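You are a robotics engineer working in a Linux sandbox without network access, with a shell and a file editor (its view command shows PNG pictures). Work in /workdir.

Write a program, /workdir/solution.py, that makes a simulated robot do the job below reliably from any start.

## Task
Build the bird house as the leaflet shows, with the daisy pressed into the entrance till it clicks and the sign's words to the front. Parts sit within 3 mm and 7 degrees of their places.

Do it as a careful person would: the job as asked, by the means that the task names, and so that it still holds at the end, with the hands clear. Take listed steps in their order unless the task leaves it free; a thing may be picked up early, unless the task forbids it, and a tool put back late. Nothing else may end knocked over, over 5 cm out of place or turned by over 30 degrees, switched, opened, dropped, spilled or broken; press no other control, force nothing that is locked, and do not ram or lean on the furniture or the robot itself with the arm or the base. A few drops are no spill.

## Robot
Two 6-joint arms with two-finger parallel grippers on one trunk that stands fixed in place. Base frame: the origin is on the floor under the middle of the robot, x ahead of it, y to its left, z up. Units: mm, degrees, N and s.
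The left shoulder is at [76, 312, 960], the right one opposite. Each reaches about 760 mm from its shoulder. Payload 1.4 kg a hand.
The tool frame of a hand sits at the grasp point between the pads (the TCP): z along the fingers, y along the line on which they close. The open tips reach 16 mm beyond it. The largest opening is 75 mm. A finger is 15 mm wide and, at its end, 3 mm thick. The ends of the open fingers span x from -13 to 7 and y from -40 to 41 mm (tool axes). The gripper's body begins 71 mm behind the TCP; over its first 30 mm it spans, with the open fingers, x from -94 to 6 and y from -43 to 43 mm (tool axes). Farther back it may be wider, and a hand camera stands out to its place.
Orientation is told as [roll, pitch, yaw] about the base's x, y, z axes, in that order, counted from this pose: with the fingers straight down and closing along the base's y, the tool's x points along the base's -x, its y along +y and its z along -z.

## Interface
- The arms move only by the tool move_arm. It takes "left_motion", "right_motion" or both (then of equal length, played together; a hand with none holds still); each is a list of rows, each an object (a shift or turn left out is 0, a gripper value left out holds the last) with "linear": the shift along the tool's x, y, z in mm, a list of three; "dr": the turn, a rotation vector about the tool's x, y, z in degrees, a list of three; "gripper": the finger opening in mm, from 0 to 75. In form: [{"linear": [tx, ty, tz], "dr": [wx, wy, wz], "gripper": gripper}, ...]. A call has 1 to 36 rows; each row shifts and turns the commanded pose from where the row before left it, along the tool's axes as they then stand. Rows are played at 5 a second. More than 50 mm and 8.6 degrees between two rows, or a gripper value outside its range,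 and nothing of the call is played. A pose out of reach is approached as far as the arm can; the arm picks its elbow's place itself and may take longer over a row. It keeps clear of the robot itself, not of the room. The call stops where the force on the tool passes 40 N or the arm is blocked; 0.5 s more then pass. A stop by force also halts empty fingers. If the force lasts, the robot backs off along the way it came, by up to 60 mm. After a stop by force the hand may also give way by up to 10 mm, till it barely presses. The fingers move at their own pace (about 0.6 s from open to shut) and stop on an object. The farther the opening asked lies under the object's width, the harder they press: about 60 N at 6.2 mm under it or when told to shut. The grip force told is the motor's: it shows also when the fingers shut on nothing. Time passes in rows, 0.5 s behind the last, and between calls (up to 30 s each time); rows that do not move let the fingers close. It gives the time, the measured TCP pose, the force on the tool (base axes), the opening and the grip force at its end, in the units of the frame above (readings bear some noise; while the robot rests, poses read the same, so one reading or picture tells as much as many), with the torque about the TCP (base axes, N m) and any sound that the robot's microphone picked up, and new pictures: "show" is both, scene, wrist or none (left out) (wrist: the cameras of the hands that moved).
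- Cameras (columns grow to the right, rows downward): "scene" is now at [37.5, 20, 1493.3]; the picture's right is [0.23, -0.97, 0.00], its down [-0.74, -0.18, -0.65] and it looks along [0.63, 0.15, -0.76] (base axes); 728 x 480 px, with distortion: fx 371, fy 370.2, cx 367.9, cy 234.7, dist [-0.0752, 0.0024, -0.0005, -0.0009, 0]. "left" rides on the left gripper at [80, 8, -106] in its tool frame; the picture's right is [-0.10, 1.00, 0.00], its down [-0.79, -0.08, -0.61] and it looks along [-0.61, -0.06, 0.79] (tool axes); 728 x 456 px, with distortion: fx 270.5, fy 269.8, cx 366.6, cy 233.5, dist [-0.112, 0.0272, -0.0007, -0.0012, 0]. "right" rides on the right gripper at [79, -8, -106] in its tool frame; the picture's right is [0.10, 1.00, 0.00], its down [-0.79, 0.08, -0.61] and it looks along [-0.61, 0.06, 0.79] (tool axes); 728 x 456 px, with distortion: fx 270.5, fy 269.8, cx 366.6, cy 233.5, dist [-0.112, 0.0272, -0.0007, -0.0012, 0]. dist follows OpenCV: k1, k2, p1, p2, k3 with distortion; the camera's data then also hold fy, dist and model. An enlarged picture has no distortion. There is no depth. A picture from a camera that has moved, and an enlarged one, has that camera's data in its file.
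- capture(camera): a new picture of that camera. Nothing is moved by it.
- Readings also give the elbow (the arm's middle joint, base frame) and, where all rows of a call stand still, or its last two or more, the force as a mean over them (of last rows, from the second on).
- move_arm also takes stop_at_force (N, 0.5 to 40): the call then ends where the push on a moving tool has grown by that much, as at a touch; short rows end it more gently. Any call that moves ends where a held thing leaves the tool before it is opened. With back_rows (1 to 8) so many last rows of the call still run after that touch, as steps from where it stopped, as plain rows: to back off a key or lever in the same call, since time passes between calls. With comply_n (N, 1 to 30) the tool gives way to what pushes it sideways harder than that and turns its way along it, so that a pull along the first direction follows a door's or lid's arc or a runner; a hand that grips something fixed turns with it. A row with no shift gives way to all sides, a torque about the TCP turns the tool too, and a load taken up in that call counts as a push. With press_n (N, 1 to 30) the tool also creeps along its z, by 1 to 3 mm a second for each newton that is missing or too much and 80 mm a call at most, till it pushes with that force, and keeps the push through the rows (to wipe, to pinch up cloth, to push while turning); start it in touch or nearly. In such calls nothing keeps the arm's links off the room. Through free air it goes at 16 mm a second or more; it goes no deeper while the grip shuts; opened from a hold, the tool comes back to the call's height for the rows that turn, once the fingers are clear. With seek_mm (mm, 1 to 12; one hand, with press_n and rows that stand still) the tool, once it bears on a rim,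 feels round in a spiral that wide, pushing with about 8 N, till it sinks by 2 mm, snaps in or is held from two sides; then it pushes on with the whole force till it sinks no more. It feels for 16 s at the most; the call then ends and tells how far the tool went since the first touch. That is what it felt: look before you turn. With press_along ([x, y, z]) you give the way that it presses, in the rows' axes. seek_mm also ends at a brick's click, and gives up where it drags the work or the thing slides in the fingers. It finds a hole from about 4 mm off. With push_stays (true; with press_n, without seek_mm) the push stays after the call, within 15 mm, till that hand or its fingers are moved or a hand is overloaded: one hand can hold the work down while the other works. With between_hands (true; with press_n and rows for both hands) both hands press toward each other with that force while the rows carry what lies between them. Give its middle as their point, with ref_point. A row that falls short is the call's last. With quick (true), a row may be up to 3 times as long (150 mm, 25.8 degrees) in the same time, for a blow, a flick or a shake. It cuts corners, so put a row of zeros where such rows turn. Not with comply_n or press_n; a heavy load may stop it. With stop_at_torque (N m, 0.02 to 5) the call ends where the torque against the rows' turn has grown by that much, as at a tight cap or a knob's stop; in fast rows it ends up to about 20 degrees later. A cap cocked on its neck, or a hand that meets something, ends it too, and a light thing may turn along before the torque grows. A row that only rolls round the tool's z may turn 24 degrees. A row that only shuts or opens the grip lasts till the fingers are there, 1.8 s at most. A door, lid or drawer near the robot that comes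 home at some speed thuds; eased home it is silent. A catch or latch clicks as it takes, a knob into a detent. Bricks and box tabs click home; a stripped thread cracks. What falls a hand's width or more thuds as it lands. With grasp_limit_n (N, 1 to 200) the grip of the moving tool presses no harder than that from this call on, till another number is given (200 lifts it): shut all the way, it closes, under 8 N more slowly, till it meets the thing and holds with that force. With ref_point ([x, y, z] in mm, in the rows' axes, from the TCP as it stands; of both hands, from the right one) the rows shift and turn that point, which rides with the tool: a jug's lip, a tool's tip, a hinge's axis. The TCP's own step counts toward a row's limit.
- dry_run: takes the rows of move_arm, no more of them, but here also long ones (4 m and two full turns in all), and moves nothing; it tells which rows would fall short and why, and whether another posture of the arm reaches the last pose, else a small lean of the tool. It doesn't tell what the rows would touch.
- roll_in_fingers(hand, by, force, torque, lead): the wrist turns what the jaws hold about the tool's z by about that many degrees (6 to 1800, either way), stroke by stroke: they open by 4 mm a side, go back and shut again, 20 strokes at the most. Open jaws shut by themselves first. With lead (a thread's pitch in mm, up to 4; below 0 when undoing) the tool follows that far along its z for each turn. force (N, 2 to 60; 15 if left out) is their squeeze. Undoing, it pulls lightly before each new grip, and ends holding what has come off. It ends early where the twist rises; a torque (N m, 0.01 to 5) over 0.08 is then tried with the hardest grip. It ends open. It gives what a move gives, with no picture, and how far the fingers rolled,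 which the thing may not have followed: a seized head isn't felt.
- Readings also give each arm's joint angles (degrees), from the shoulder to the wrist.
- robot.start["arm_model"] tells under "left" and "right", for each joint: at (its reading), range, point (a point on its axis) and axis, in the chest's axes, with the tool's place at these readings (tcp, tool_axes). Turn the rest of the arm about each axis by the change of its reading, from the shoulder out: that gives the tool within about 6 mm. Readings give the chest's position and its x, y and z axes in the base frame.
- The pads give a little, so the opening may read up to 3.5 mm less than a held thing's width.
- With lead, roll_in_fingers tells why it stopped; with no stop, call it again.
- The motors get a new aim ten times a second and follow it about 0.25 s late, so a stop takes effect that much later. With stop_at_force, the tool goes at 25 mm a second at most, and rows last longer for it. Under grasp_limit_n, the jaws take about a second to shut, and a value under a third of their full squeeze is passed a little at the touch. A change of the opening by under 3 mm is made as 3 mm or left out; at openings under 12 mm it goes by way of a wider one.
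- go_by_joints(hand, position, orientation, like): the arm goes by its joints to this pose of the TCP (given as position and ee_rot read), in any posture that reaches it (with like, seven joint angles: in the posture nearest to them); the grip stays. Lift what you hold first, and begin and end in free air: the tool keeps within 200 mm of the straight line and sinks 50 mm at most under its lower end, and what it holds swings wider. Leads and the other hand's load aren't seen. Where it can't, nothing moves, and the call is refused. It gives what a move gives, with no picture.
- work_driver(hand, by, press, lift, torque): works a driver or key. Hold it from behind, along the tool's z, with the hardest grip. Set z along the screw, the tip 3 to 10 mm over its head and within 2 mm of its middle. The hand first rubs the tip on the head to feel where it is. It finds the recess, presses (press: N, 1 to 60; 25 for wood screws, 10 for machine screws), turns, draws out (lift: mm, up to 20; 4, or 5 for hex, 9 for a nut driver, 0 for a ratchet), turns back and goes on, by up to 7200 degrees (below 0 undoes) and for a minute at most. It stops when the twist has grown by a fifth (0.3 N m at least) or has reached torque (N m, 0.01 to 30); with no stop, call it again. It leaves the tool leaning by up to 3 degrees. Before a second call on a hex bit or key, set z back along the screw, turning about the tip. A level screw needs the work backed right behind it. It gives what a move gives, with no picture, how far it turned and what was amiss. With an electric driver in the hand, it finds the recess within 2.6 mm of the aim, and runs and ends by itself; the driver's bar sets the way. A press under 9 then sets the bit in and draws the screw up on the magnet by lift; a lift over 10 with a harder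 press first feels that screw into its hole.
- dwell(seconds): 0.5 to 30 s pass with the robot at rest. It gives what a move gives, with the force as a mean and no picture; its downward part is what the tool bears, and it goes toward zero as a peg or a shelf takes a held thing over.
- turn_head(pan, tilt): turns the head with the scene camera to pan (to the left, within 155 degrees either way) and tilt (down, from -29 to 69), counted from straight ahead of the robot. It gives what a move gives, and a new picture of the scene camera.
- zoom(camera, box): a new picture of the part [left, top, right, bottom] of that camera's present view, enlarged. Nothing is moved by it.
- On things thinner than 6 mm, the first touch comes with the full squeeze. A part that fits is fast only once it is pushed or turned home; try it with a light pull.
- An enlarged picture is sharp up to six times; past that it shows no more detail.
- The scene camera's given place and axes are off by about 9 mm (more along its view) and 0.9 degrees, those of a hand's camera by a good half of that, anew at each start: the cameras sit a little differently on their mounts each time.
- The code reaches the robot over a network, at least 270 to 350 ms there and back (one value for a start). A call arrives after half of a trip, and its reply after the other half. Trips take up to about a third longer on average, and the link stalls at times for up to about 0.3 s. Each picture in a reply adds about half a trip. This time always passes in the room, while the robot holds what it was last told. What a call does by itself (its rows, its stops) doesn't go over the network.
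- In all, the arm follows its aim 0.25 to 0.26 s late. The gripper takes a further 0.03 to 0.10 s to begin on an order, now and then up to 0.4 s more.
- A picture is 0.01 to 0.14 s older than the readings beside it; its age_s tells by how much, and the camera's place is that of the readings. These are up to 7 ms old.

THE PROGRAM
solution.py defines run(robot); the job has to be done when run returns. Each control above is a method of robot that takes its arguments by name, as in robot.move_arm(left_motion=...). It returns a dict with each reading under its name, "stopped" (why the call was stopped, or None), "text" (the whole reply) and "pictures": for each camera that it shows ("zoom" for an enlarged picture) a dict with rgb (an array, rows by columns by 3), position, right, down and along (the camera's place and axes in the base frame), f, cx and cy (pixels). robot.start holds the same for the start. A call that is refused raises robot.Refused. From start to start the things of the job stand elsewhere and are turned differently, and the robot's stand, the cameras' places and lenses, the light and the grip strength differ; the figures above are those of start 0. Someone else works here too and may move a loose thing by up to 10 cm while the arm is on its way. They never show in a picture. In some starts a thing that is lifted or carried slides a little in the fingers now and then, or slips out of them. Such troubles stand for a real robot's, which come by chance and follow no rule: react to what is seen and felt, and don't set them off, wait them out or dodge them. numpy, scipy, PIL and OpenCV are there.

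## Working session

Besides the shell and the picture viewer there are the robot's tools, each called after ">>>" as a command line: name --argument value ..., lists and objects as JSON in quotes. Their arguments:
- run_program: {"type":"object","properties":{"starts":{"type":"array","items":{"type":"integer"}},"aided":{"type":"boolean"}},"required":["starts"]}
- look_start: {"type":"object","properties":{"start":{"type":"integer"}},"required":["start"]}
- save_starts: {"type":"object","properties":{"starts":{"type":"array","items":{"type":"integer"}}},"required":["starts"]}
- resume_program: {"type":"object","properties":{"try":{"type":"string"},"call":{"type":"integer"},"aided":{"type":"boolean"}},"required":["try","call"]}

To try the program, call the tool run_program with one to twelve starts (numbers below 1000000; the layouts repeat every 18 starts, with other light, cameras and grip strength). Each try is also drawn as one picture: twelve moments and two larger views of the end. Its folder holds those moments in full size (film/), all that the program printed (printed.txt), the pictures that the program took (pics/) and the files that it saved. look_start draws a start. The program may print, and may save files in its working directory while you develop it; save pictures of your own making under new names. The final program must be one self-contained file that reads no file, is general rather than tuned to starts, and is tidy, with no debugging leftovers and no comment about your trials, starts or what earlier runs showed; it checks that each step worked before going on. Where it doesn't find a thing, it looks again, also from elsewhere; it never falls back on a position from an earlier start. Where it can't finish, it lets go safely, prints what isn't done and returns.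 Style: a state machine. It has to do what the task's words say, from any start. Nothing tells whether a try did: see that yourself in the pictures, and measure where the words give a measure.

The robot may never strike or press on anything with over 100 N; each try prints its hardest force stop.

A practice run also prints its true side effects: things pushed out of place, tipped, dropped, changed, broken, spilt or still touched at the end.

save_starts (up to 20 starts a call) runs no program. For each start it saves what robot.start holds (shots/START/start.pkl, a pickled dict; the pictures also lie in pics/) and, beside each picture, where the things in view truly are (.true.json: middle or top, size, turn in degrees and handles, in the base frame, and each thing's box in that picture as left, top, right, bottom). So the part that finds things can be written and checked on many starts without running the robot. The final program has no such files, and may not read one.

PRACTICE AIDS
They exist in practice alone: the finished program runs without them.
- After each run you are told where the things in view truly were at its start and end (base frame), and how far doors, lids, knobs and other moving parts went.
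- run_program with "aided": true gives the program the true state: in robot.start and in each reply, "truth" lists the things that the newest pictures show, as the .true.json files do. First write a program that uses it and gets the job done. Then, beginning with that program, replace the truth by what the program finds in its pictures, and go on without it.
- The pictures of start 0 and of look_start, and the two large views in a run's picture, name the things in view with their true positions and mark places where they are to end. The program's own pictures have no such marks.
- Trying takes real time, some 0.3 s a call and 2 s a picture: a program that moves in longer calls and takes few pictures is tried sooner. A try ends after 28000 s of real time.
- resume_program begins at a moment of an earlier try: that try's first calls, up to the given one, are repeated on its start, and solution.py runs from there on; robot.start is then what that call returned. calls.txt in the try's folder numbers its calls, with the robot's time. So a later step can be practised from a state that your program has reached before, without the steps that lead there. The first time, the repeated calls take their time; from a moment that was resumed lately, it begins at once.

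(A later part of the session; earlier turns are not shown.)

```bash
cd /workdir && cat src/d_arm.py src/e_plan.py
```

```text
# ---------------------------------------------------------------- arms

JOINTS = [0, 1, 3, 4, 5, 6]
STIFFNESS = np.array([80, 80, 80, 15, 10, 10])  # N m per radian
FINEST = 5.0  # pixels per mm, beyond which no picture is enlarged


class Chain:
    """The joints of one arm."""

    def __init__(self, model, chest):
        self.rest = np.array(model["at"])[JOINTS]
        self.range = np.array(model["range"])[JOINTS]
        self.points = np.array(model["point"])[JOINTS] + chest
        self.axes = unit(np.array(model["axis"])[JOINTS])
        self.tool = frame(Rotation.from_matrix(np.array(model["tool_axes"]).T).as_matrix(), model["tcp"] + chest)
        self.skews = np.array([np.cross(np.eye(3), axis) for axis in self.axes])
        self.squares = self.skews @ self.skews

    def forward(self, joints):
        """Tool poses, and the joints' points and axes, for rows of joint angles."""
        angles = np.radians(joints - self.rest)[..., None, None]
        turns = np.eye(3) + np.sin(angles) * self.skews + (1 - np.cos(angles)) * self.squares
        links = np.tile(np.eye(4), (len(joints), 6, 1, 1))
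        links[..., :3, :3] = turns
        links[..., :3, 3] = self.points - np.einsum("njab,jb->nja", turns, self.points)
        for k in range(1, 6):
            links[:, k] = links[:, k - 1] @ links[:, k]
        points = np.einsum("njab,jb->nja", links[..., :3, :3], self.points) + links[..., :3, 3]
        return links[:, 5] @ self.tool, points, np.einsum("njab,jb->nja", links[..., :3, :3], self.axes)

    def solve(self, poses):
        """Joint angles for tool poses, and how far each misses its pose."""
        poses = np.array(poses).reshape(-1, 4, 4)
        side = self.axes[0, 2]
        away = poses[:, :3, 3] - self.points[0]
        heading = np.degrees(np.arctan2(away[:, 1], away[:, 0]))
        twist = wrap(np.degrees(np.arctan2(-poses[:, 0, 1], poses[:, 1, 1])) - heading)
        joints = np.tile([0.0, 50.0, 75.0, 35.0, 90.0, 0.0], (len(poses), 1))
        joints[:, 0], joints[:, 5] = side * heading, -side * twist
        for _ in range(16):
            tools, points, axes = self.forward(joints)
            miss = np.c_[poses[:, :3, 3] - tools[:, :3, 3],
                         200 * Rotation.from_matrix(poses[:, :3, :3] @ tools[:, :3, :3].swapaxes(1, 2)).as_rotvec()]
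            if norm(miss).max() < 0.05:
                break
            slopes = np.concatenate([np.cross(axes, tools[:, None, :3, 3] - points), 200 * axes], 2)
            step = np.degrees(np.linalg.solve(slopes @ slopes.swapaxes(1, 2) + 40 * np.eye(6),
                                              slopes @ miss[..., None]))[..., 0]
            joints += step * np.minimum(1, 25 / (np.abs(step).max(1, keepdims=True) + 1e-9))
        return joints, norm(miss)

    def room(self, joints):
        room = np.minimum(joints - self.range[:, 0], self.range[:, 1] - joints).min(1)
        return np.minimum(room, (joints[:, 2] - 15) / 2)


SIDEWAYS = frame(np.array([Y, Z, X]).T)
FINGER_FACE = np.array([(0.6, 14.7), (2.55, 14.7), (7.7, -12.7), (22.15, -46.5), (0.6, -46.5)])
FINGER_MARKS = {side: Shape([], [mark(FINGER_FACE * (side, 1), 6.0, SIDEWAYS)], 1.0) for side in (-1, 1)}
FINGER_PROFILE = np.array([(-0.7, 17), (3.5, 17), (9, -12), (24.5, -47), (26, -62), (1, -62)])
FINGER_BLADE = np.array([(7, 17), (-7, 17), (-52, -33), (-88, -55), (-88, -62), (7, -62)])
FINGERS = {side: Shape([Prism(FINGER_PROFILE * (side, 1), -6, 7, SIDEWAYS), slab(FINGER_BLADE, 4, 1.5 * side)], (), 50)
           for side in (-1, 1)}
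PALM = Shape([block(102, 90, -90, -59, -43)], (), 50)


def finger_rim(points):
    return (points[:, 2] > -45) & ((np.abs(points[:, 1]) > 1) | (points[:, 2] > 14.6))


class Arm:
    """One arm with its hand and camera. It learns where the hand truly is from what that camera sees.

    The unknowns are six joint offsets, six joint gains, a shift of the shoulder and a shift and turn of the tool.
    """

    SPREAD = np.r_[1.3, 1, 1, 3, 3, 3, [0.5] * 6, 12, 12, 4, [2.5] * 3, [0.4] * 3]
    NOISE = np.r_[[0.9] * 3, [0.18] * 3]

    def __init__(self, link, name):
        start = link.robot.start
        self.link, self.name, self.side = link, name, 1 if name == "left" else -1
        self.chain = Chain(start["arm_model"][name], np.array(start["chest position"]))
        self.shoulder = self.chain.points[0]
        self.lens = View(start["pictures"][name])
        self.mount = inv(self.read) @ self.lens.pose
        self.errors, self.covariance = np.zeros(len(self.SPREAD)), np.diag(self.SPREAD ** 2)
        self.aim = self.read

    def reading(self, key):
        return self.link.latest[f"{self.name}_{key}"]

    @property
    def read(self):
        angles = Rotation.from_euler("xyz", self.reading("ee_rot"), degrees=True)
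        return frame(angles.as_matrix(), self.reading("position")) @ DOWN

    @property
    def joints(self):
        return np.array(self.reading("joint angles"))[JOINTS]

    @property
    def gap(self):
        return self.reading("finger_gap")

    @property
    def force(self):
        return np.array(self.reading("force"))

    @property
    def pose(self):
        return self.model(self.read, self.joints, self.errors)

    @property
    def lag(self):
        """Where the aim lies, seen from the hand."""
        return inv(self.read) @ self.aim

    def bent(self, joints, errors):
        return joints + errors[:6] + errors[6:12] * (joints - (0, 40, 70, 50, 90, 0)) / 50

    def model(self, read, joints, errors):
        plain, true = self.chain.forward(np.array([joints, self.bent(joints, errors)]))[0]
        return shift(errors[12:15]) @ true @ inv(plain) @ read @ nudge(errors[15:])

    def forward(self, joints):
        """True tool poses, and the joints' points and axes, for rows of joint readings."""
        tools, points, axes = self.chain.forward(self.bent(joints, self.errors))
        return shift(self.errors[12:15]) @ tools @ nudge(self.errors[15:]), points + self.errors[12:15], axes

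    def solve(self, goals):
        """Joint readings for true poses, and for each the degrees left to the nearest end of a joint's way."""
        joints, miss = self.chain.solve(shift(-self.errors[12:15]) @ np.array(goals) @ inv(nudge(self.errors[15:])))
        joints = 2 * joints - self.bent(joints, self.errors)
        return joints, np.where(miss < 1, self.chain.room(joints), -20 - miss)

    def reads_for(self, goals):
        """The readings at which the hand is truly at the goals."""
        joints = self.solve(goals)[0]
        return [read @ inv(self.model(read, q, self.errors)) @ goal
                for goal, q, read in zip(goals, joints, self.chain.forward(joints)[0])]

    def strain(self, force, point=None):
        """The lead of the aim at which the soft joints exert a force (through a point) and no twist."""
        joints = self.joints
        tools, points, axes = self.forward(joints[None])
        levers = ((tools[0, :3, 3] if point is None else point) - points[0]) / 1000
        bend = np.degrees(np.cross(axes[0], levers) @ force / STIFFNESS)
        here, there = self.chain.forward(np.array([joints, joints + bend]))[0]
        return inv(here) @ there

    def learn(self, pose):
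        """Takes in that the hand has been seen at this pose."""
        read, joints = self.read, self.joints
        for _ in range(2):
            guess = self.model(read, joints, self.errors)
            slopes = np.array([offset(guess, self.model(read, joints, self.errors + step)) / 0.1
                               for step in np.eye(len(self.errors)) * 0.1]).T
            spread = slopes @ self.covariance @ slopes.T + np.diag(2 * self.NOISE ** 2)
            gain = self.covariance @ slopes.T @ np.linalg.inv(spread)
            self.errors = self.errors + gain @ offset(guess, pose)
            self.covariance = self.covariance - gain @ slopes @ self.covariance
        self.covariance += np.diag((0.02 * self.SPREAD) ** 2)

    def cover(self, pose=np.eye(4)):
        """What of the hand may hide things from its camera."""
        return [(FINGERS[s], pose @ shift(0, s * self.gap / 2, 0)) for s in (-1, 1)] + [(PALM, pose)]

    def picture(self, points=None, margin=12):
        """A picture, placed in the tool's frame; enlarged so that it holds the points (in that frame) if given."""
        if points is None:
            view = self.link.capture(self.name)
        else:
            view = self.link.enlarge(self.name, self.lens, apply(inv(self.mount), points), margin)
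        view.pose = self.mount
        return view

    def calibrate(self):
        """Finds where the camera sits on the hand, from the outline of the fingers at two openings."""
        items, given = [], self.mount
        for opening in (20, 75):
            self.grip(opening)
            view = self.picture([(6, y, z) for y in (-45, 45) for z in (16, -30)])
            items += [(view, FINGER_MARKS[s], lambda v, at=shift(0, s * self.gap / 2, 0):
                       given @ inv(nudge(v)) @ inv(given) @ at, (), finger_rim) for s in (-1, 1)]
        fit = Fit(items, [5, 5, 8, 0.4, 0.4, 0.4])
        fit.search(grid((11, 0.6), (11, 0.6), (18, 1.5), None, None, None), 2.4).refine((12, 8, 5, 3, 2, 2))
        if fit.support > 0.5:
            self.mount = given @ nudge(fit.value)
        return fit.support > 0.5

    def rows(self, reads, speed):
        """Rows that take the aim through poses, starting and ending gently."""
        poses = [self.aim] + list(reads)
        lengths = [max(norm(d[:3]) / speed, norm(d[3:]) / min(7.5, speed / 3.5), 1e-6)
                   for d in map(offset, poses[:-1], poses[1:])]
        counts = np.maximum(1, np.ceil(lengths)).astype(int)
        steps = []
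        for k, count in enumerate(counts):
            marks = list(np.arange(1, count + 1) / count)
            if k == 0 and lengths[k] > 0.9:
                marks.insert(0, 0.35 / count)
            if k == len(counts) - 1 and lengths[k] > 0.9:
                marks.insert(-1, 1 - 0.3 / count)
            steps += [between(poses[k], poses[k + 1], share) for share in marks]
        return steps

    def motion(self, steps):
        return [{"linear": d[:3].tolist(), "dr": d[3:].tolist()} for d in map(offset, [self.aim] + steps, steps)]

    def play(self, steps, opening=None, **options):
        """Takes the aim through these poses, one to a row where it can. Tells whether nothing stopped it."""
        steps = [between(a, b, (k + 1) / count) for a, b in zip([self.aim] + steps, steps)
                 for count in [1 + int(max(norm(offset(a, b).reshape(2, 3)) / (48, 8.3)))] for k in range(count)]
        for first in range(0, len(steps), 36):
            part = steps[first:first + 36]
            rows = self.motion(part)
            if opening is not None:
                rows[0]["gripper"] = float(opening)
            reply = self.link.call("move_arm", **{f"{self.name}_motion": rows}, **options)
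            cut = reply["stopped"] is not None or "out of reach" in reply["text"]
            self.aim = self.read if cut else part[-1]
            if cut:
                return False
        return True

    def grip(self, opening, **options):
        self.play([self.aim], opening, **options)

    def go(self, *goals, speed=30, lag=np.eye(4), **options):
        """Moves through true poses, allowing for a lag."""
        return self.play(self.rows([read @ lag for read in self.reads_for(goals)], speed), **options)

    def settle(self, goal, within=1.0):
        """Corrects the aim until the hand is at the goal."""
        wanted = self.reads_for([goal])[0]
        for _ in range(5):
            miss = offset(self.read, wanted)
            if norm(miss[:3]) < within and norm(miss[3:]) < within:
                return
            self.play(self.rows([self.aim @ nudge(miss * (1.0 if norm(miss[:3]) > 3 else 0.75))], 10))


class Link:
    """The line to the robot; it keeps the latest readings."""

    def __init__(self, robot):
        self.robot, self.latest = robot, dict(robot.start)

    def call(self, control, **arguments):
        try:
            reply = getattr(self.robot, control)(**arguments)
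        except self.robot.Refused as refusal:
            raise Trouble(f"the robot refused a call ({refusal})") from refusal
        if "left_position" in reply:
            self.latest = reply
        return reply

    def capture(self, camera):
        return View(self.call("capture", camera=camera)["pictures"][camera])

    def enlarge(self, camera, lens, points, margin):
        """An enlarged picture that holds the points, which are given in the camera's axes."""
        pixels = lens.pixels(points)
        size = np.array([lens.width, lens.height])
        low, high = (pixels.min(0) - margin).clip(0, size), (pixels.max(0) + margin).clip(0, size)
        finest = lens.focal[0] / max(np.median(points[:, 2]), 100) / FINEST
        half = size * max(((high - low) / size).max(), 1 / 6, finest) / 2
        if half[0] > 0.42 * size[0]:
            return self.capture(camera)
        middle = ((low + high) / 2).clip(half, size - half)
        box = [int(round(v)) for v in (*(middle - half), *(middle + half))]
        return View(self.call("zoom", camera=camera, box=box)["pictures"]["zoom"])


# ---------------------------------------------------------------- planning clear moves

def finger_balls():
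    """Small balls (x, y, z, radius) over both faces of the finger that closes from +y."""
    rows = []
    for z in (16, 12, 7, 1, -6, -14, -23, -33, -45, -57):
        back = np.interp(z, (-55, -33, 16), (-88, -52, -6))
        thick = np.interp(z, (-60, -46, -12, 16), (24, 22, 7.7, 2.5))
        margin = np.interp(z, (-50, 16), (3, 1))
        for x in np.linspace(back, 6, 3 + int((6 - back) / 14)):
            rows += [(x, 0, z, 1), (x, thick, z, margin)]
    return np.array(rows)


FINGER_BALLS = finger_balls()
BODY_BALLS = np.array([(x, y, z, 11) for x in np.linspace(-87, -1, 6) for y in np.linspace(-36, 36, 5)
                       for z in (-68, -94)]
                      + [(-44, 0, -120, 50), (-44, 0, -160, 55), (90, 0, -118, 28), (60, 0, -122, 16),
                         (30, 0, -125, 16)])
TABLE = hull(block(2000, 2400, 700, TABLE_TOP, 800)), np.eye(4)
STAND = hull(block(284, 846, 600, 894)), np.eye(4)
SURROUNDINGS = [TABLE, STAND]
# The leaflet on its stand, the nail lamp and the plants, from the middle between the two boards.
CUSHION = np.sign(oval(2, 2, corners=16)) * np.abs(oval(2, 2, corners=16)) ** 0.5
SCENERY = hull(Prism([(190, TABLE_TOP), (420, TABLE_TOP), (300, 1040)], -220, 230, UPRIGHT),
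               Prism(CUSHION * (93, 106) + (146, -578), TABLE_TOP, 795),
               Prism(CUSHION * (83, 90) + (148, -578), 795, 843),
               block(400, 900, TABLE_TOP, 1050, 540, -700))


def hand_balls(opening):
    finger = FINGER_BALLS + (0, opening / 2, 0, 0)
    return np.concatenate([finger, finger * (1, -1, 1, 1), BODY_BALLS])


def placed(balls, poses):
    """The balls at each of several poses."""
    poses = np.array(poses).reshape(-1, 4, 4)
    centres = balls[:, :3] @ poses[:, :3, :3].swapaxes(1, 2) + poses[:, None, :3, 3]
    return np.concatenate([centres, np.broadcast_to(balls[:, 3:], centres.shape[:2] + (1,))], 2)


def arm_balls(arm, joints, balls):
    """The hand's balls and those of the forearm, for rows of joint readings."""
    tools, points, _ = arm.forward(np.reshape(joints, (-1, 6)))
    share = np.linspace(0, 1, 5)[:, None]
    forearm = points[:, 2:3] * (1 - share) + points[:, 3:4] * share
    return np.concatenate([placed(balls, tools), np.concatenate([forearm, np.full((len(tools), 5, 1), 52)], 2)], 1)


class Room:
    """What stands in the way: shapes at their poses, and the balls of the other arm."""

    FAR = 36.0

    def __init__(self, things, balls=None):
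        self.solids, self.balls = [(solid, inv(pose)) for shape, pose in things for solid in shape.solids], balls

    def gap(self, balls):
        """For each row of balls the least distance to anything."""
        flat = balls.reshape(-1, 4)
        gap = np.full(len(flat), self.FAR)
        reach = flat[:, 3:] + self.FAR
        for solid, back in self.solids:
            p = apply(solid.back @ back, flat[:, :3])
            near = (p + reach > (*solid.outline.min(0), solid.low)) & (p - reach < (*solid.outline.max(0), solid.high))
            near = np.flatnonzero(near.all(1))
            if len(near):
                gap[near] = np.minimum(gap[near], solid.depth(apply(back, flat[near, :3])) - flat[near, 3])
        if self.balls is not None:
            for ball in self.balls:
                gap = np.minimum(gap, norm(flat[:, :3] - ball[:3]) - flat[:, 3] - ball[3])
        return gap.reshape(balls.shape[:-1]).min(-1)


def route(arm, goal, room, balls, margin=14.0):
    """True poses that lead the hand clear to the goal, by way of raised postures where needed; or None."""
    (end,), (slack,) = arm.solve([goal])
    ends = np.array([arm.joints, end])
    end_gaps, end_places = room.gap(arm_balls(arm, ends, balls)), arm.forward(ends)[0][:, :3, 3]
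    if slack < 0 or end_gaps[1] < -4:
        return None
    legs = {}

    def leg(a, b):
        if (a, b) not in legs:
            steps = int(np.abs(np.subtract(a, b) * (3, 3, 2, 1.5, 1.5, 1)).max() / 7) + 2
            joints = np.linspace(a, b, steps)
            away = norm(arm.forward(joints)[0][:, None, :3, 3] - end_places)
            needed = np.minimum(margin, (end_gaps - 1.5 + 0.15 * away).min(1))
            legs[a, b] = joints[1:] if (room.gap(arm_balls(arm, joints, balls)) >= needed).all() else None
        return legs[a, b]

    def climbs(joints):
        """Chains of postures that lead up from one, straight at first or not, each with its cost."""
        (lifted,), (room_left,) = arm.solve(shift(0, 0, 50) @ arm.forward(joints[None])[0])
        for cost, chain in [(0, [joints]), (12, [joints, lifted])][:1 + (room_left > 2)]:
            yield cost, list(map(tuple, chain))
            for lift, fold in itertools.product((4, 9, 15, 24, 35), (0, 18)):
                raised = chain[-1] + (0, -lift - fold, fold, lift, 0, 0)
                yield cost + lift + fold, list(map(tuple, chain + [raised.clip(*(arm.chain.range + (5, -5)).T)]))

    for _, stations in sorted((a + b, up + down[::-1]) for (a, up), (b, down) in itertools.product(*map(climbs, ends))):
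        pairs = list(zip(stations, stations[1:]))
        if all(leg(*pair) is not None for pair in sorted(pairs, key=lambda pair: norm(np.subtract(*pair)))):
            return [pose for pair in pairs for pose in arm.forward(leg(*pair))[0]][:-1] + [goal]
    return None


Way = collections.namedtuple("Way", "cost part back")
Plan = collections.namedtuple("Plan", "cost arm grasp pick place goal")
PICK_PLAY, PLACE_PLAY, RISE, HOVER = 14, 8, 35, 18


def opening_for(grasp, play):
    return min(75, grasp.width + play)


def backs(hand, length=45.0):
    """The shifts by which an open hand may leave a part: along its fingers, more upward, or straight up."""
    return [unit(up * Z - hand[:3, 2]) * length for up in (0, 1.5, 50)]


@functools.cache
def usable_grasps(arm, kind):
    """The grasps at which the open hand is clear of the part itself and its camera sees the part's mouth."""
    own = Room([(kind.solid, np.eye(4))])
    return [g for g in kind.grasps if own.gap(placed(hand_balls(opening_for(g, PICK_PLAY)), g.hand))[0] > 0
            and arm.lens.inside(arm.lens.pixels(apply(inv(g.hand @ arm.mount), kind.mouth)), 14).all()]


def ways(arm, kind, chosen, pose, out, room, play, twins=None):
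    """For each chosen grasp that works with the part at this pose, its best Way. The shift out frees the part."""
    options = [(grasp, pose @ twin) for grasp in chosen for twin in twins or kind.twins
               if (pose @ twin @ grasp.hand)[2, 2] < 0.4]
    if not options:
        return {}
    hands = np.array([part @ grasp.hand for grasp, part in options])
    joints, slack = arm.solve(hands)
    clear = (slack > 3) & (room.gap(arm_balls(arm, joints, BODY_BALLS)) > 0.5)
    options, hands = list(itertools.compress(options, clear)), hands[clear]
    if not options:
        return {}
    stations = np.array([[hand, shift(out / 2) @ hand, shift(out) @ hand]
                         + [shift(back * share) @ hand for back in backs(hand) for share in (0.3, 0.6, 1)]
                         for hand in hands])
    joints, slack = arm.solve(stations.reshape(-1, 4, 4))
    found = {}
    for (grasp, part), hand, joints, slack in zip(options, hands, joints.reshape(-1, 12, 6), slack.reshape(-1, 12)):
        if slack[:3].min() < 3:
            continue
        balls = arm_balls(arm, joints, hand_balls(opening_for(grasp, play)))
        gap = np.minimum(room.gap(balls), Room([STAND]).gap(balls) - 9)
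        gap[3:][Room([(kind.solid, part)]).gap(balls[3:]) <= 0] = 0
        for n, back in enumerate(backs(hand)):
            used = [0, 1, 2, 3 + 3 * n, 4 + 3 * n, 5 + 3 * n]
            if slack[used].min() > 3 and gap[used].min() > 0.5:
                cost = 8 / slack[used].min() + 4 / (1 + gap[used].min()) + 0.3 * abs(n - (grasp.width > 66))
                if grasp not in found or cost < found[grasp].cost:
                    found[grasp] = Way(cost, part, back)
    return found


def pick_ways(arm, part, chosen, room):
    """The ways in which the arm can take a part; of a part that it holds, the one in which it has it."""
    if part.held:
        return {arm.present_grasp(): Way(0, None, None)} if arm.part is part else {}
    return ways(arm, part.kind, chosen, part.pose, part.out, room, PICK_PLAY)


def place_ways(arm, kind, chosen, goal, room, play=PLACE_PLAY):
    return ways(arm, kind, chosen, goal.pose, goal.out, room, play)


def best_plan(arm, picks, places, goal):
    return min((Plan(grasp.cost + picks[grasp].cost + places[grasp].cost + goal.cost, arm, grasp, picks[grasp],
                     places[grasp], goal) for grasp in picks if grasp in places), key=cost_of, default=None)


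def cost_of(option):
    return np.inf if option is None else option.cost


def direct_plan(arms, part, goal, room):
    """The best way to take a part to its goal with one grasp; or None."""
    best = None
    for arm in arms:
        usable = usable_grasps(arm, part.kind)
        for first in range(0, 1 if part.held else len(usable), 16):
            if cost_of(best) < usable[first].cost + goal.cost + 1:
                break
            picks = pick_ways(arm, part, usable[first:first + 16], room)
            best = min(best, best_plan(arm, picks, place_ways(arm, part.kind, picks, goal, room), goal), key=cost_of)
    return best


def detour_plan(arms, part, goal, stops, room):
    """The first leg of a way to the goal on which the part is put down and taken anew, once or twice; or None."""
    def at(place, play):
        return {arm: place_ways(arm, part.kind, usable_grasps(arm, part.kind), place, room, play) for arm in arms}

    def leg(picks, places, end):
        return min((best_plan(arm, picks[arm], places[arm], end) for arm in arms), key=cost_of)

    picks = {arm: pick_ways(arm, part, usable_grasps(arm, part.kind), room) for arm in arms}
    at_goal = at(goal, PLACE_PLAY)
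    if not any(picks.values()) or not any(at_goal.values()):
        return None
    at_stops = [at(stop, PICK_PLAY) for stop in stops]
    firsts = [leg(picks, {arm: place_ways(arm, part.kind, picks[arm], stop, room) for arm in arms}
                  if part.held else found, stop) for stop, found in zip(stops, at_stops)]
    onward = [cost_of(leg(found, at_goal, goal)) for found in at_stops]
    totals = np.add(list(map(cost_of, firsts)), onward)
    if not np.isfinite(totals).any():
        totals = np.array([first.cost + min([cost_of(leg(found, other, stop)) + cost for stop, other, cost
                                             in zip(stops, at_stops, onward) if cost < np.inf], default=np.inf)
                           if first else np.inf for first, found in zip(firsts, at_stops)])
    return firsts[totals.argmin()]._replace(cost=totals.min()) if np.isfinite(totals).any() else None
```

```bash
cd /workdir && cat src/c_parts.py src/b_vision.py
```

```text
# ---------------------------------------------------------------- the kit
# Each part has x to its right and y to its back, and its origin where it bears on what carries it.

def mirrored(half):
    """A whole outline from its right half, which is listed from the bottom up."""
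    return list(half) + [(-x, z) for x, z in half[::-1] if x]


def peg(width, thick, length, taper=0.8):
    return slab(mirrored([(width / 2 - taper, -length), (width / 2, 2.5 - length), (width / 2, 0)]), thick)


def on_faces(outline, thick):
    return [mark(outline, side * thick / 2, UPRIGHT) for side in (-1, 1)]


POST_HOLES = [(42, 64), (-42, 64), (42, -20), (-42, -20)]
PLATE = Shape([block(200, 160, -16, 0)],
              [mark(rectangle(13, 13, x, y), 0) for x, y in POST_HOLES]
              + [mark(rectangle(41, 5, x, -68), 0) for x in (-60, 60)] + [mark(rectangle(9, 5, -73.5, -46), 0)]
              + [mark(oval(24, 13, x, y, 20), 0) for x, y in ((2, -38), (-2, -54), (2, -70))])

POST_SIDE = np.array([(10, -10, 0), (10, -2.6, 0), (5.7, -2.6, 0), (5.7, 2.6, 0), (10, 2.6, 0)])
POST = Shape([Prism(np.concatenate([apply(turn(Z * 90 * k), POST_SIDE)[:, :2] for k in range(4)]), 0, 100),
              peg(12, 12, 11)], (), 2.5)
WALL = Shape([slab(mirrored([(34, 0), (35.5, 3), (35.5, 97), (34, 100)]), 4)], (), 2.5)
GABLE_OUTLINE = mirrored([(34, 0), (35.5, 3), (35.5, 119), (0, 154)])
GABLE = Shape([slab(GABLE_OUTLINE, 4)], (), 2.5)
ENTRANCE_HEIGHT = 84
ENTRANCE = Shape([slab(GABLE_OUTLINE, 4)],
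                 [rim for size in (25, 28, 39) for rim in on_faces(oval(size, size, 0, ENTRANCE_HEIGHT), 4)], 2.5)
PICKET = np.array(mirrored([(5, 0), (5, 33), (0, 40)]))
FENCE = Shape([slab(PICKET + (x, 0), 5) for x in (-24, -8, 8, 24)]
              + [block(64, 4, low, low + 7) for low in (0, 20)] + [peg(40, 4, 11)], (), 1.5)
SIGN = Shape([peg(8, 4, 11.5), block(15, 11, 0, 4), block(12, 4, 4, 46), slab(oval(48, 32, 0, 60), 6)], (), 1.5)
BIRD = Shape([Prism(oval(4, 4, corners=16), -11.5, -10), Prism(oval(6, 6, corners=16), -10, 0),
              Prism(oval(12, 12, corners=16), 0, 3.6, fillet=0.3), slab(oval(30, 22, 0, 13.9), 14, fillet=2),
              slab(oval(14, 14, 11.4, 26.7), 12, fillet=1.2),
              slab([(17.5, 24.1), (25.5, 26.5), (17.5, 29.3)], 4, fillet=0.3),
              slab([(-12.4, 12.9), (-7.4, 20.1), (-23.2, 31.3), (-28.3, 24.1)], 6, fillet=0.8)],
             on_faces(oval(2.4, 2.4, 12.9, 28.6, 8), 12), 1.2)
PETAL = oval(16, 12.4, 19.3, 0, 16)
DAISY = Shape([Prism(ring(24, 17), -9, 0), Prism(ring(30, 17), 0, 15)]
              + [Prism(PETAL, 0, 3, turn(Z * 45 * k)) for k in range(8)], (), 1.5)
ROOF_SLOPE = [(0, 0), (66, -66), (69.5, -62.5), (3.5, 3.5)]
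ROOF = Shape([slab(ROOF_SLOPE, 122), slab([(-x, z) for x, z in ROOF_SLOPE[::-1]], 122), block(14, 122, 2, 26),
              block(12, 78, -17.5, -4)], [mark(rectangle(6.4, 6.4), 26)])

BOARD = Shape([block(280, 300, -6, 0)], (), 6)
TABLE_TOP, BOARD_TOP, PLATE_TOP = 750.0, 756.0, 766.0

# Colours, as the two contrasts of View.tones less those of the table.
LAWN, BROWN, GREEN, WHITE = (0.47, 0.17), (-0.39, 0.32), (0.2, 0.14), (0.03, -0.09)
PINK, BLUE, YELLOW = (-0.3, 0.0), (0.6, -0.5), (-0.22, 0.8)


@dataclasses.dataclass(eq=False)
class Grasp:
    """The hand's pose in a part's frame, and the part's width between the fingers; low ones touch the table."""
    hand: np.ndarray
    width: float
    tilt: float = 0.0
    cost: float = 0.0
    low: bool = False


def grasps(point, closing, width, depth=6.0, cost=0.0, turns=(0, 180), tilts=range(-120, 121, 10)):
    """Ways for the hand to hold a point of a part, at many tilts; closing is the heading of the closing line."""
    return [Grasp(tool_pose(point, closing - 90 + flip, tilt) @ shift(0, 0, -depth), width, tilt, cost)
            for flip in turns for tilt in tilts]


def tip_grasps(point, width, thick, cost, turns=(0, 180)):
    """Ways to hold a part across its width with the fingers' corners alone, as it lies on one of its faces."""
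    found = []
    for flip, side, slant in itertools.product(turns, (-1, 1), range(-50, 51, 10)):
        tilt, down = side * (90 - slant), apply(turn(Z * (flip - 90)), side * X)
        hand = tool_pose(point, flip - 90, tilt) @ shift(side * 3.5 * np.sign(slant), 0, -13.5)
        lowest = ((apply(hand, [(-6, 0, 16), (6, 0, 16)]) - point) @ down).max()
        found.append(Grasp(shift(down * (thick / 2 - 1.7 - lowest)) @ hand, width, tilt, cost, True))
    return found


def ranked(holds, tilt, leeway=30):
    """The grasps, with a cost for straying from a tilt, best first."""
    return sorted((dataclasses.replace(g, cost=g.cost + (abs(g.tilt - tilt) / leeway) ** 1.5) for g in holds),
                  key=lambda g: g.cost)


def hull(*solids):
    return Shape(solids, (), 9)


def lying(height, middle, sides=(90, -90)):
    """A part's poses on its faces, about the point of the table under its middle."""
    return [shift(0, 0, height) @ turn(X * side) @ shift(0, 0, -middle) for side in sides]


class Kind:
    """A kind of part.

    shape, solid: its look and its rough solid; patch: the part of it that has the colour. twins: in how many turns about its z it is the same.
    rests: its poses on a flat top. mouth: its points that first meet its place, sink mm before it is home.
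    slack: how far these may be off in x and y. wobble: how far it may sit off its place (mm and degrees).
    tilt: the hand's tilt that suits it best.
    """

    def __init__(self, name, shape, solid, colour, twins, rests, mouth, sink, slack, wobble, holds, tilt=25,
                 patch=None, rolls=False):
        self.rolls = rolls
        self.name, self.shape, self.solid, self.colour, self.rests = name, shape, solid, colour, rests
        self.mouth, self.sink, self.slack, self.wobble = np.array(mouth, float), sink, np.array(slack), wobble
        self.twins = [turn(Z * 360 * k / twins) for k in range(twins)]
        self.grasps = ranked(holds, tilt)
        self.balls = np.c_[solid.points, np.zeros(len(solid.points))]
        self.patch = solid if patch is None else hull(*shape.solids[patch])


PEG_WOBBLE, PANEL_WOBBLE = (0.5, 0.5, 0.5, 1, 1, 3), (0.8, 0.6, 0.5, 1, 0.8, 1)
PANEL_MOUTH = [(-34, 0, 0), (34, 0, 0)]
GABLE_SOLID = hull(slab(mirrored([(35.5, 0), (35.5, 119), (0, 154)]), 4))


def gable_grasps(turns):
    return (grasps((0, 0, 126), 90, 4, turns=turns) + grasps((0, 0, 112), 90, 4, 6, 0.2, turns)
            + grasps((0, 0, 112), 0, 71, 9, 1.5, turns) + tip_grasps((0, 0, 112), 71, 4, 4, turns))


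A_POST = Kind("post", POST, hull(block(20, 20, 0, 100), block(12, 12, -11, 0)), WHITE, 4,
              lying(10, 50, (90,)) + [shift(0, 0, 11)], [(0, 0, -11)], 11, (0.5, 0.5), PEG_WOBBLE,
              grasps((0, 0, 80), 90, 20, 3, turns=(0,)) + grasps((0, 0, 80), 90, 20, 11, 2, (0,)))
A_WALL = Kind("side wall", WALL, hull(block(71, 4, 0, 100)), GREEN, 2,
              lying(2, 50, (90,)), PANEL_MOUTH, 100, (1.3, 0.45), PANEL_WOBBLE,
              grasps((0, 0, 82), 90, 4, turns=(0,)) + grasps((0, 0, 89), 90, 4, 6, 0.4, (0,))
              + grasps((-12, 0, 87), 90, 4, 6, 0.8) + tip_grasps((0, 0, 85), 71, 4, 4, (0,)))
A_GABLE = Kind("plain gable", GABLE, GABLE_SOLID, GREEN, 2,
               lying(2, 70, (90,)), PANEL_MOUTH, 100, (1.3, 0.45), PANEL_WOBBLE, gable_grasps((0,)))
AN_ENTRANCE = Kind("entrance gable", ENTRANCE, GABLE_SOLID, GREEN, 1,
                   lying(2, 70), PANEL_MOUTH, 100, (1.3, 0.45), PANEL_WOBBLE, gable_grasps((0, 180)))
A_DAISY = Kind("daisy", DAISY, hull(Prism(oval(24, 24, corners=8), -9, 0), Prism(oval(55, 55, corners=12), 0, 2),
                                    Prism(oval(30, 30, corners=24), 0, 15)), YELLOW, 8,
               [shift(0, 0, 9), shift(0, 0, 15) @ turn(X * 180)], [(0, 0, -9)], 9, (0.5, 0.5), PEG_WOBBLE,
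               [g for closing in (0, 15, 30) for g in grasps((0, 0, 9.7), closing, 30, 12, turns=(0,))], 0,
               slice(1, 2), True)
A_SIGN = Kind("sign", SIGN, hull(block(8, 4, -11.5, 0), block(15, 11, 0, 4), block(12, 4, 4, 46),
                                 slab(oval(48, 32, 0, 60, 12), 6)), PINK, 1,
              lying(4.3, 35), [(0, 0, -11.5)], 11.5, (0.7, 0.4), PEG_WOBBLE,
              grasps((0, 0, 60), 90, 6, 6, 1) + grasps((0, 0, 60), 0, 48, 5) + tip_grasps((0, 0, 60), 48, 6, 4),
              patch=slice(3, 4))
A_FENCE = Kind("fence", FENCE, hull(block(64, 5, 0, 27), block(58, 5, 27, 40), block(40, 4, -11, 0)), WHITE, 2,
               lying(2.5, 15, (90,)), [(-19, 0, -11), (19, 0, -11)], 11, (0.7, 0.4), (0.5, 0.5, 0.5, 2, 0.5, 1),
               grasps((0, 0, 24), 90, 5, 6, 0.5, (0,)) + grasps((0, 0, 23.5), 0, 64, 7, 0, (0,), range(-60, 61, 5))
               + [g for x in (12, 22) for g in grasps((x, 0, 26), 90, 5, 8, 0.5 + x / 40)]
               + tip_grasps((0, 0, 23.5), 64, 5, 4, (0,)))
A_ROOF = Kind("roof", ROOF, hull(*ROOF.solids), WHITE, 2,
              [shift(0, 0, 66)], [(0, -39, -17.5), (0, 39, -17.5)], 17.5, (2.0, 0.7), (1, 1, 1, 1.5, 2, 1.5),
              grasps((0, 0, 13), 0, 14, 11, turns=(0,)))
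A_BIRD = Kind("bird", BIRD, hull(block(6, 6, -11, 0), block(12, 12, 0, 4), slab(oval(30, 21, 0, 14, 8), 14),
                                 block(14, 12, 20, 34, 12), block(53, 6, 22, 30, -1)), BLUE, 1,
              [shift(0, 0, 11.5)] + lying(7, 14), [(0, 0, -11.5)], 11.5, (0.5, 0.5), (0.5, 0.5, 0.5, 2, 2, 4),
              grasps((0, 0, 15), 90, 14, 8) + grasps((-1.2, 0, 25.5), 0, 53, 7, 1.0)
              + tip_grasps((-1.2, 0, 25.5), 53, 14, 2), patch=slice(3, 7), rolls=True)

STEADYING = ranked(grasps((0, 0, 131), 90, 4), 70, 15)

# The leaflet's steps: each part, its place on the plate, and the earlier steps whose parts guide it there.
Step = collections.namedtuple("Step", "kind slot guides")
STEPS = [Step(A_POST, shift(x, y, 0), ()) for x, y in POST_HOLES] + [
    Step(A_WALL, standing(42, 22, 0, 90), (2, 0)), Step(A_WALL, standing(-42, 22, 0, 90), (3, 1)),
    Step(A_GABLE, shift(0, 64, 0), (1, 0)), Step(AN_ENTRANCE, shift(0, -20, 0), (3, 2)),
    Step(A_DAISY, shift(0, -22, ENTRANCE_HEIGHT) @ UPRIGHT, (7,)), Step(A_SIGN, shift(-73.5, -46, 0), ()),
    Step(A_FENCE, shift(-60, -68, 0), ()), Step(A_FENCE, shift(60, -68, 0), ()),
    Step(A_ROOF, shift(0, 22, 154), (7, 6)), Step(A_BIRD, shift(0, 22, 180), (12,))]

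# The holders on the two boards: the part that each carries, its place, its hole's width and depth, and its height.
HOLDERS = {"left": [(A_POST, (x, -110, 12), (13, 13, 12)) for x in (105, 35, -35, -105)]
           + [(A_WALL, (x, -20, 0), (73, 5, 20)) for x in (65, -65)]
           + [(A_GABLE, (-65, 90, 0), (73, 5, 20)), (AN_ENTRANCE, (65, 90, 0), (73, 5, 20))],
           "right": [(A_SIGN, (95, -30, 12), (9, 5, 12)), (A_BIRD, (100, 85, 12), (6.4, 6.4, 12))]
           + [(A_FENCE, (x, -110, 12), (41, 5, 12)) for x in (-85, 15)]}


def holder(place, size):
    (x, y, _), (w, d, h) = place, size
    return Shape([block(w + 12, d + 12, 0, h, x, y)],
                 [mark(rectangle(w, d, x, y), h), mark(rectangle(w + 12.2, d + 12.2, x, y), 0.1)], 1.5)


def board(holders):
    shapes = [holder(place, size) for _, place, size in holders]
    return Shape(BOARD.solids + [shape.solids[0] for shape in shapes], sum((shape.marks for shape in shapes), []), 5)


BOARDS = {side: board(holders) for side, holders in HOLDERS.items()}


# ---------------------------------------------------------------- pictures and fitting shapes to them

# Turns the logarithms of red, green and blue into brightness and two colour contrasts, alike in any light.
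TONES = np.float32([(1 / 3, 1 / 3, 1 / 3), (-2, 2, 0), (0.6, 0.6, -1.2)]).T


class View:
    """One picture with its camera."""

    def __init__(self, picture):
        self.rgb = np.asarray(picture["rgb"])
        self.height, self.width = self.rgb.shape[:2]
        axes = np.array([picture["right"], picture["down"], picture["along"]]).T
        self.pose = frame(Rotation.from_matrix(axes).as_matrix(), picture["position"])
        self.focal = np.array([picture["f"], picture.get("fy", picture["f"])])
        self.centre = np.array([picture["cx"], picture["cy"]])
        self.dist = np.array(picture.get("dist", [0.0] * 5), float)
        self.layers = {}

    def pixels(self, points):
        """Where points, given in the camera's axes, show."""
        depth = np.maximum(points[..., 2], 1.0)
        x, y = (points[..., 0] / depth).clip(-2.5, 2.5), (points[..., 1] / depth).clip(-2.5, 2.5)
        k1, k2, p1, p2, k3 = self.dist
        r2 = x * x + y * y
        gain = 1 + r2 * (k1 + r2 * (k2 + r2 * k3))
        u = x * gain + 2 * p1 * x * y + p2 * (r2 + 2 * x * x)
        v = y * gain + 2 * p2 * x * y + p1 * (r2 + 2 * y * y)
        return np.stack([u, v], -1) * self.focal + self.centre

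    def project(self, points):
        return self.pixels(apply(inv(self.pose), points))

    def rays(self, pixels):
        """The lines of sight through pixels, in the base frame."""
        p = (np.asarray(pixels, float).reshape(-1, 1, 2) - self.centre) / self.focal
        p = cv2.undistortPoints(p, np.eye(3), self.dist)[:, 0]
        return unit(np.c_[p, np.ones(len(p))]) @ self.pose[:3, :3].T

    def on_level(self, pixels, z):
        rays, eye = self.rays(pixels), self.pose[:3, 3]
        return eye + rays * ((z - eye[2]) / rays[:, 2])[:, None]

    def inside(self, pixels, margin=3):
        return ((pixels > margin) & (pixels < (self.width - 1 - margin, self.height - 1 - margin))).all(-1)

    def soft(self, blur):
        if blur not in self.layers:
            self.layers[blur] = cv2.GaussianBlur(self.rgb.astype(np.float32), (0, 0), blur) + 25
        return self.layers[blur]

    def sample(self, image, pixels):
        shape = pixels.shape[:-1]
        flat = pixels.reshape(-1, 2).astype(np.float32)
        flat = np.pad(flat, ((0, -len(flat) % 512), (0, 0))).reshape(-1, 512, 2)
        values = cv2.remap(image, flat, None, cv2.INTER_LINEAR, borderMode=cv2.BORDER_REPLICATE)
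        return values.reshape(-1, *image.shape[2:])[:int(np.prod(shape))].reshape(*shape, *image.shape[2:])


class Outline:
    """The edge points of a shape that a view shows, with the way in which they move in it."""

    def __init__(self, view, shape, pose, cover=(), only=None):
        self.view = view
        local = inv(view.pose) @ pose
        eye = inv(local)[:3, 3]
        sight = unit(eye - shape.points)
        facing = (shape.normals * sight[:, None]).sum(2)
        keep = (facing.max(1) > 0.02) & ~(shape.rounded & (facing.min(1) > 0))
        rim = np.cross(sight, shape.along)
        keep &= norm(rim) > 0.15
        seen = apply(local, shape.points)
        keep &= view.inside(view.pixels(seen)) & (seen[:, 2] > 20)
        if only is not None:
            keep &= only(shape.points)
        index = np.flatnonzero(keep)
        lifted = shape.points[index] + 0.12 * shape.normals[index].sum(1) + 0.3 * sight[index]
        shown = ~shape.hides(np.eye(4), eye, lifted)
        lifted = apply(pose, lifted)
        for other, other_pose in cover:
            shown &= ~other.hides(other_pose, view.pose[:3, 3], lifted)
        index = index[shown]
        rim = unit(rim) * np.sign((rim * shape.normals.sum(1)).sum(1, keepdims=True))
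        self.points = (shape.cores + shape.fillet * rim)[index]
        self.share, self.along = shape.share[index], shape.along[index]
        self.place(pose)

    def place(self, pose):
        local = inv(self.view.pose) @ pose
        self.pixels = self.view.pixels(apply(local, self.points))
        self.tangent = unit(self.view.pixels(apply(local, self.points + 0.2 * self.along)) - self.pixels)
        self.normal = self.tangent[:, ::-1] * (1, -1)
        self.local = local

    def moves(self, pose):
        """How far each point moves across its edge when the shape goes to another pose."""
        pixels = self.view.pixels(apply(inv(self.view.pose) @ pose, self.points))
        return ((pixels - self.pixels) * self.normal).sum(1)

    def profile(self, reach, blur, step=1.0):
        """The strength of an edge at each distance across each point."""
        steps = np.arange(-round(reach / step) - 1, round(reach / step) + 2) * step
        across = self.pixels[:, None] + steps[:, None] * self.normal[:, None]
        image = self.view.soft(blur)
        rgb = sum(self.view.sample(image, across + k * blur * self.tangent[:, None]) for k in (-2, 0, 2)) / 3
        level = rgb.mean(1, keepdims=True) if reach < 16 else rgb[:, 1:-1]
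        strength = norm((rgb[:, 2:] - rgb[:, :-2]) / level @ TONES) / (2 * step) * np.hypot(blur, 0.9) * 2.5
        return steps[1:-1], strength * self.view.inside(across[:, 1:-1], 1)

    def match(self, reach, blur):
        """For each point the distance to the likeliest edge, and how clear that edge is (0 to 1)."""
        step = max(0.5, blur / 2)
        steps, strength = self.profile(reach + step, blur, step)
        left, mid, right = strength[:, :-2], strength[:, 1:-1], strength[:, 2:]
        clear = mid ** 2 / (mid ** 2 + FAINT_EDGE ** 2)
        merit = ((mid >= left) & (mid > right)) * clear * mid ** 0.25 * np.exp(-(steps[1:-1] / reach) ** 2)
        rows, best = np.arange(len(mid)), merit.argmax(1)
        left, mid, right = left[rows, best], mid[rows, best], right[rows, best]
        fine = (0.5 * (left - right) / np.minimum(left - 2 * mid + right, -1e-9)).clip(-1, 1)
        return steps[1:-1][best] + fine * step, clear[rows, best] * (merit[rows, best] > 0)


FAINT_EDGE = 0.07


class Fit:
    """Fits unknowns so that shapes meet the edges in pictures.

    Each item is (view, shape, a function from the unknowns to the shape's pose, what may cover it, which points
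    count). The spread tells how far each unknown may lie from zero.
    """

    def __init__(self, items, spread):
        self.items = [tuple(item) + ((), None)[len(item) - 3:] for item in items]
        self.spread = np.array(spread, float)
        self.value = np.zeros(len(self.spread))
        self.support, self.shown, self.merit = 0.0, 0.0, -1.0

    def outlines(self):
        found = [(Outline(view, shape, pose(self.value), cover, only), pose)
                 for view, shape, pose, cover, only in self.items]
        return [(outline, pose) for outline, pose in found if len(outline.points)]

    def slopes(self, outlines):
        steps = np.diag(np.minimum(self.spread, 1.0) * 0.02)
        return np.concatenate([np.array([outline.moves(pose(self.value + step)) / step.sum() for step in steps]).T
                               for outline, pose in outlines])

    def search(self, trials, blur):
        """Goes to that one of many changes of the unknowns at which most edges are met."""
        outlines = self.outlines()
        if not outlines:
            return self
        pick = slice(None, None, 1 + sum(len(o.points) for o, _ in outlines) // 500)
        moves = np.float32(self.slopes(outlines)[pick]) @ np.float32(trials).T / (blur / 2)
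        reach = min(int(np.abs(moves).max()) + 1, 300)
        strength = np.concatenate([o.profile(reach * blur / 2, blur, blur / 2)[1] for o, _ in outlines])[pick]
        share = np.concatenate([o.share for o, _ in outlines])[pick]
        clear = strength / (strength + 3 * FAINT_EDGE)
        clear = (clear - cv2.blur(clear, (21, 1))) * share[:, None]
        columns = (moves + reach + 0.5).astype(int).clip(0, 2 * reach)
        merit = np.take_along_axis(clear, columns, 1).sum(0) / share.sum()
        merit -= 0.002 * (((self.value + trials) / self.spread) ** 2).sum(1)
        self.value, self.merit = self.value + trials[merit.argmax()], merit.max()
        return self

    def refine(self, reaches=(8, 5, 3, 2, 2)):
        for reach in reaches:
            outlines = self.outlines()
            if not outlines:
                self.support, self.shown = 0.0, 0.0
                return self
            blur = 0.8 if reach < 4 else 1.4 if reach < 10 else 2.4
            gap, clear = np.concatenate([o.match(reach, blur) for o, _ in outlines], 1)
            share = np.concatenate([o.share for o, _ in outlines])
            slopes = self.slopes(outlines)
            change = np.zeros(len(self.value))
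            for scale in reach * np.array([1.0, 0.6, 0.4, 0.3, 0.3]):
                rest = gap - slopes @ change
                weight = share * clear / (1 + (rest / scale) ** 2) ** 2 / (2 * scale) ** 2
                normal = slopes.T @ (slopes * weight[:, None]) + np.diag(self.spread ** -2)
                change = np.linalg.solve(normal, slopes.T @ (weight * gap) - self.value / self.spread ** 2)
            self.value = self.value + change
            met = share * clear * (np.abs(gap - slopes @ change) < 1.0)
            self.support, self.shown = met.sum() / max(share.sum(), 20), share.sum()
        return self


def grid(*axes):
    """All combinations of values; each axis is (half its range, its step), or None for zero alone."""
    ranges = [[0.0] if axis is None else np.arange(-round(axis[0] / axis[1]), round(axis[0] / axis[1]) + 1) * axis[1]
              for axis in axes]
    return np.stack(np.meshgrid(*ranges, indexing="ij"), -1).reshape(-1, len(axes))


Sighting = collections.namedtuple("Sighting", "pose support shown")


def locate(views, shape, guesses, spread, span=None, cover=(), axes=None):
    """Fits a shape near a guessed pose, or near the best of several.

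    It shifts and turns in the given axes, or else about its middle. The span is the grid that is searched in the
    first view; further views add detail.
    """
    def begin(guess):
        pivot = shift(apply(guess, shape.middle)) if axes is None else axes
        local = inv(pivot) @ guess
        fit = Fit([(views[0], shape, lambda v: pivot @ nudge(v) @ local, cover)], spread)
        return fit.search(trials, 2.0) if span else fit

    def finish(fit):
        fit.refine((10, 7, 5, 3, 2) if span else (5, 3, 2))
        fit.items = [(view, *fit.items[0][1:]) for view in views]
        fit.refine((5, 3, 2, 2) if len(views) > 1 else (2,))
        return Sighting(fit.items[0][2](fit.value), fit.support, fit.shown)

    trials = grid(*span) if span else None
    fits = sorted(map(begin, np.reshape(guesses, (-1, 4, 4))), key=lambda fit: -fit.merit)
    return max(map(finish, fits[:4]), key=lambda seen: seen.support)


def better(likely, other, margin=0.1):
    """The likelier of two sightings, unless the other fits clearly better."""
    return other if other.support > likely.support + margin else likely


def across(view, pose, reach, step, swing, turn_step):
    """The span of shifts across the line of sight to a pose, and of turns about the upright."""
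    along = np.abs(np.reshape(pose, (-1, 4, 4))[0, :3, 3] - view.pose[:3, 3]).argmax()
    return *[None if axis == along else (reach, step) for axis in range(3)], None, None, (swing, turn_step)
```

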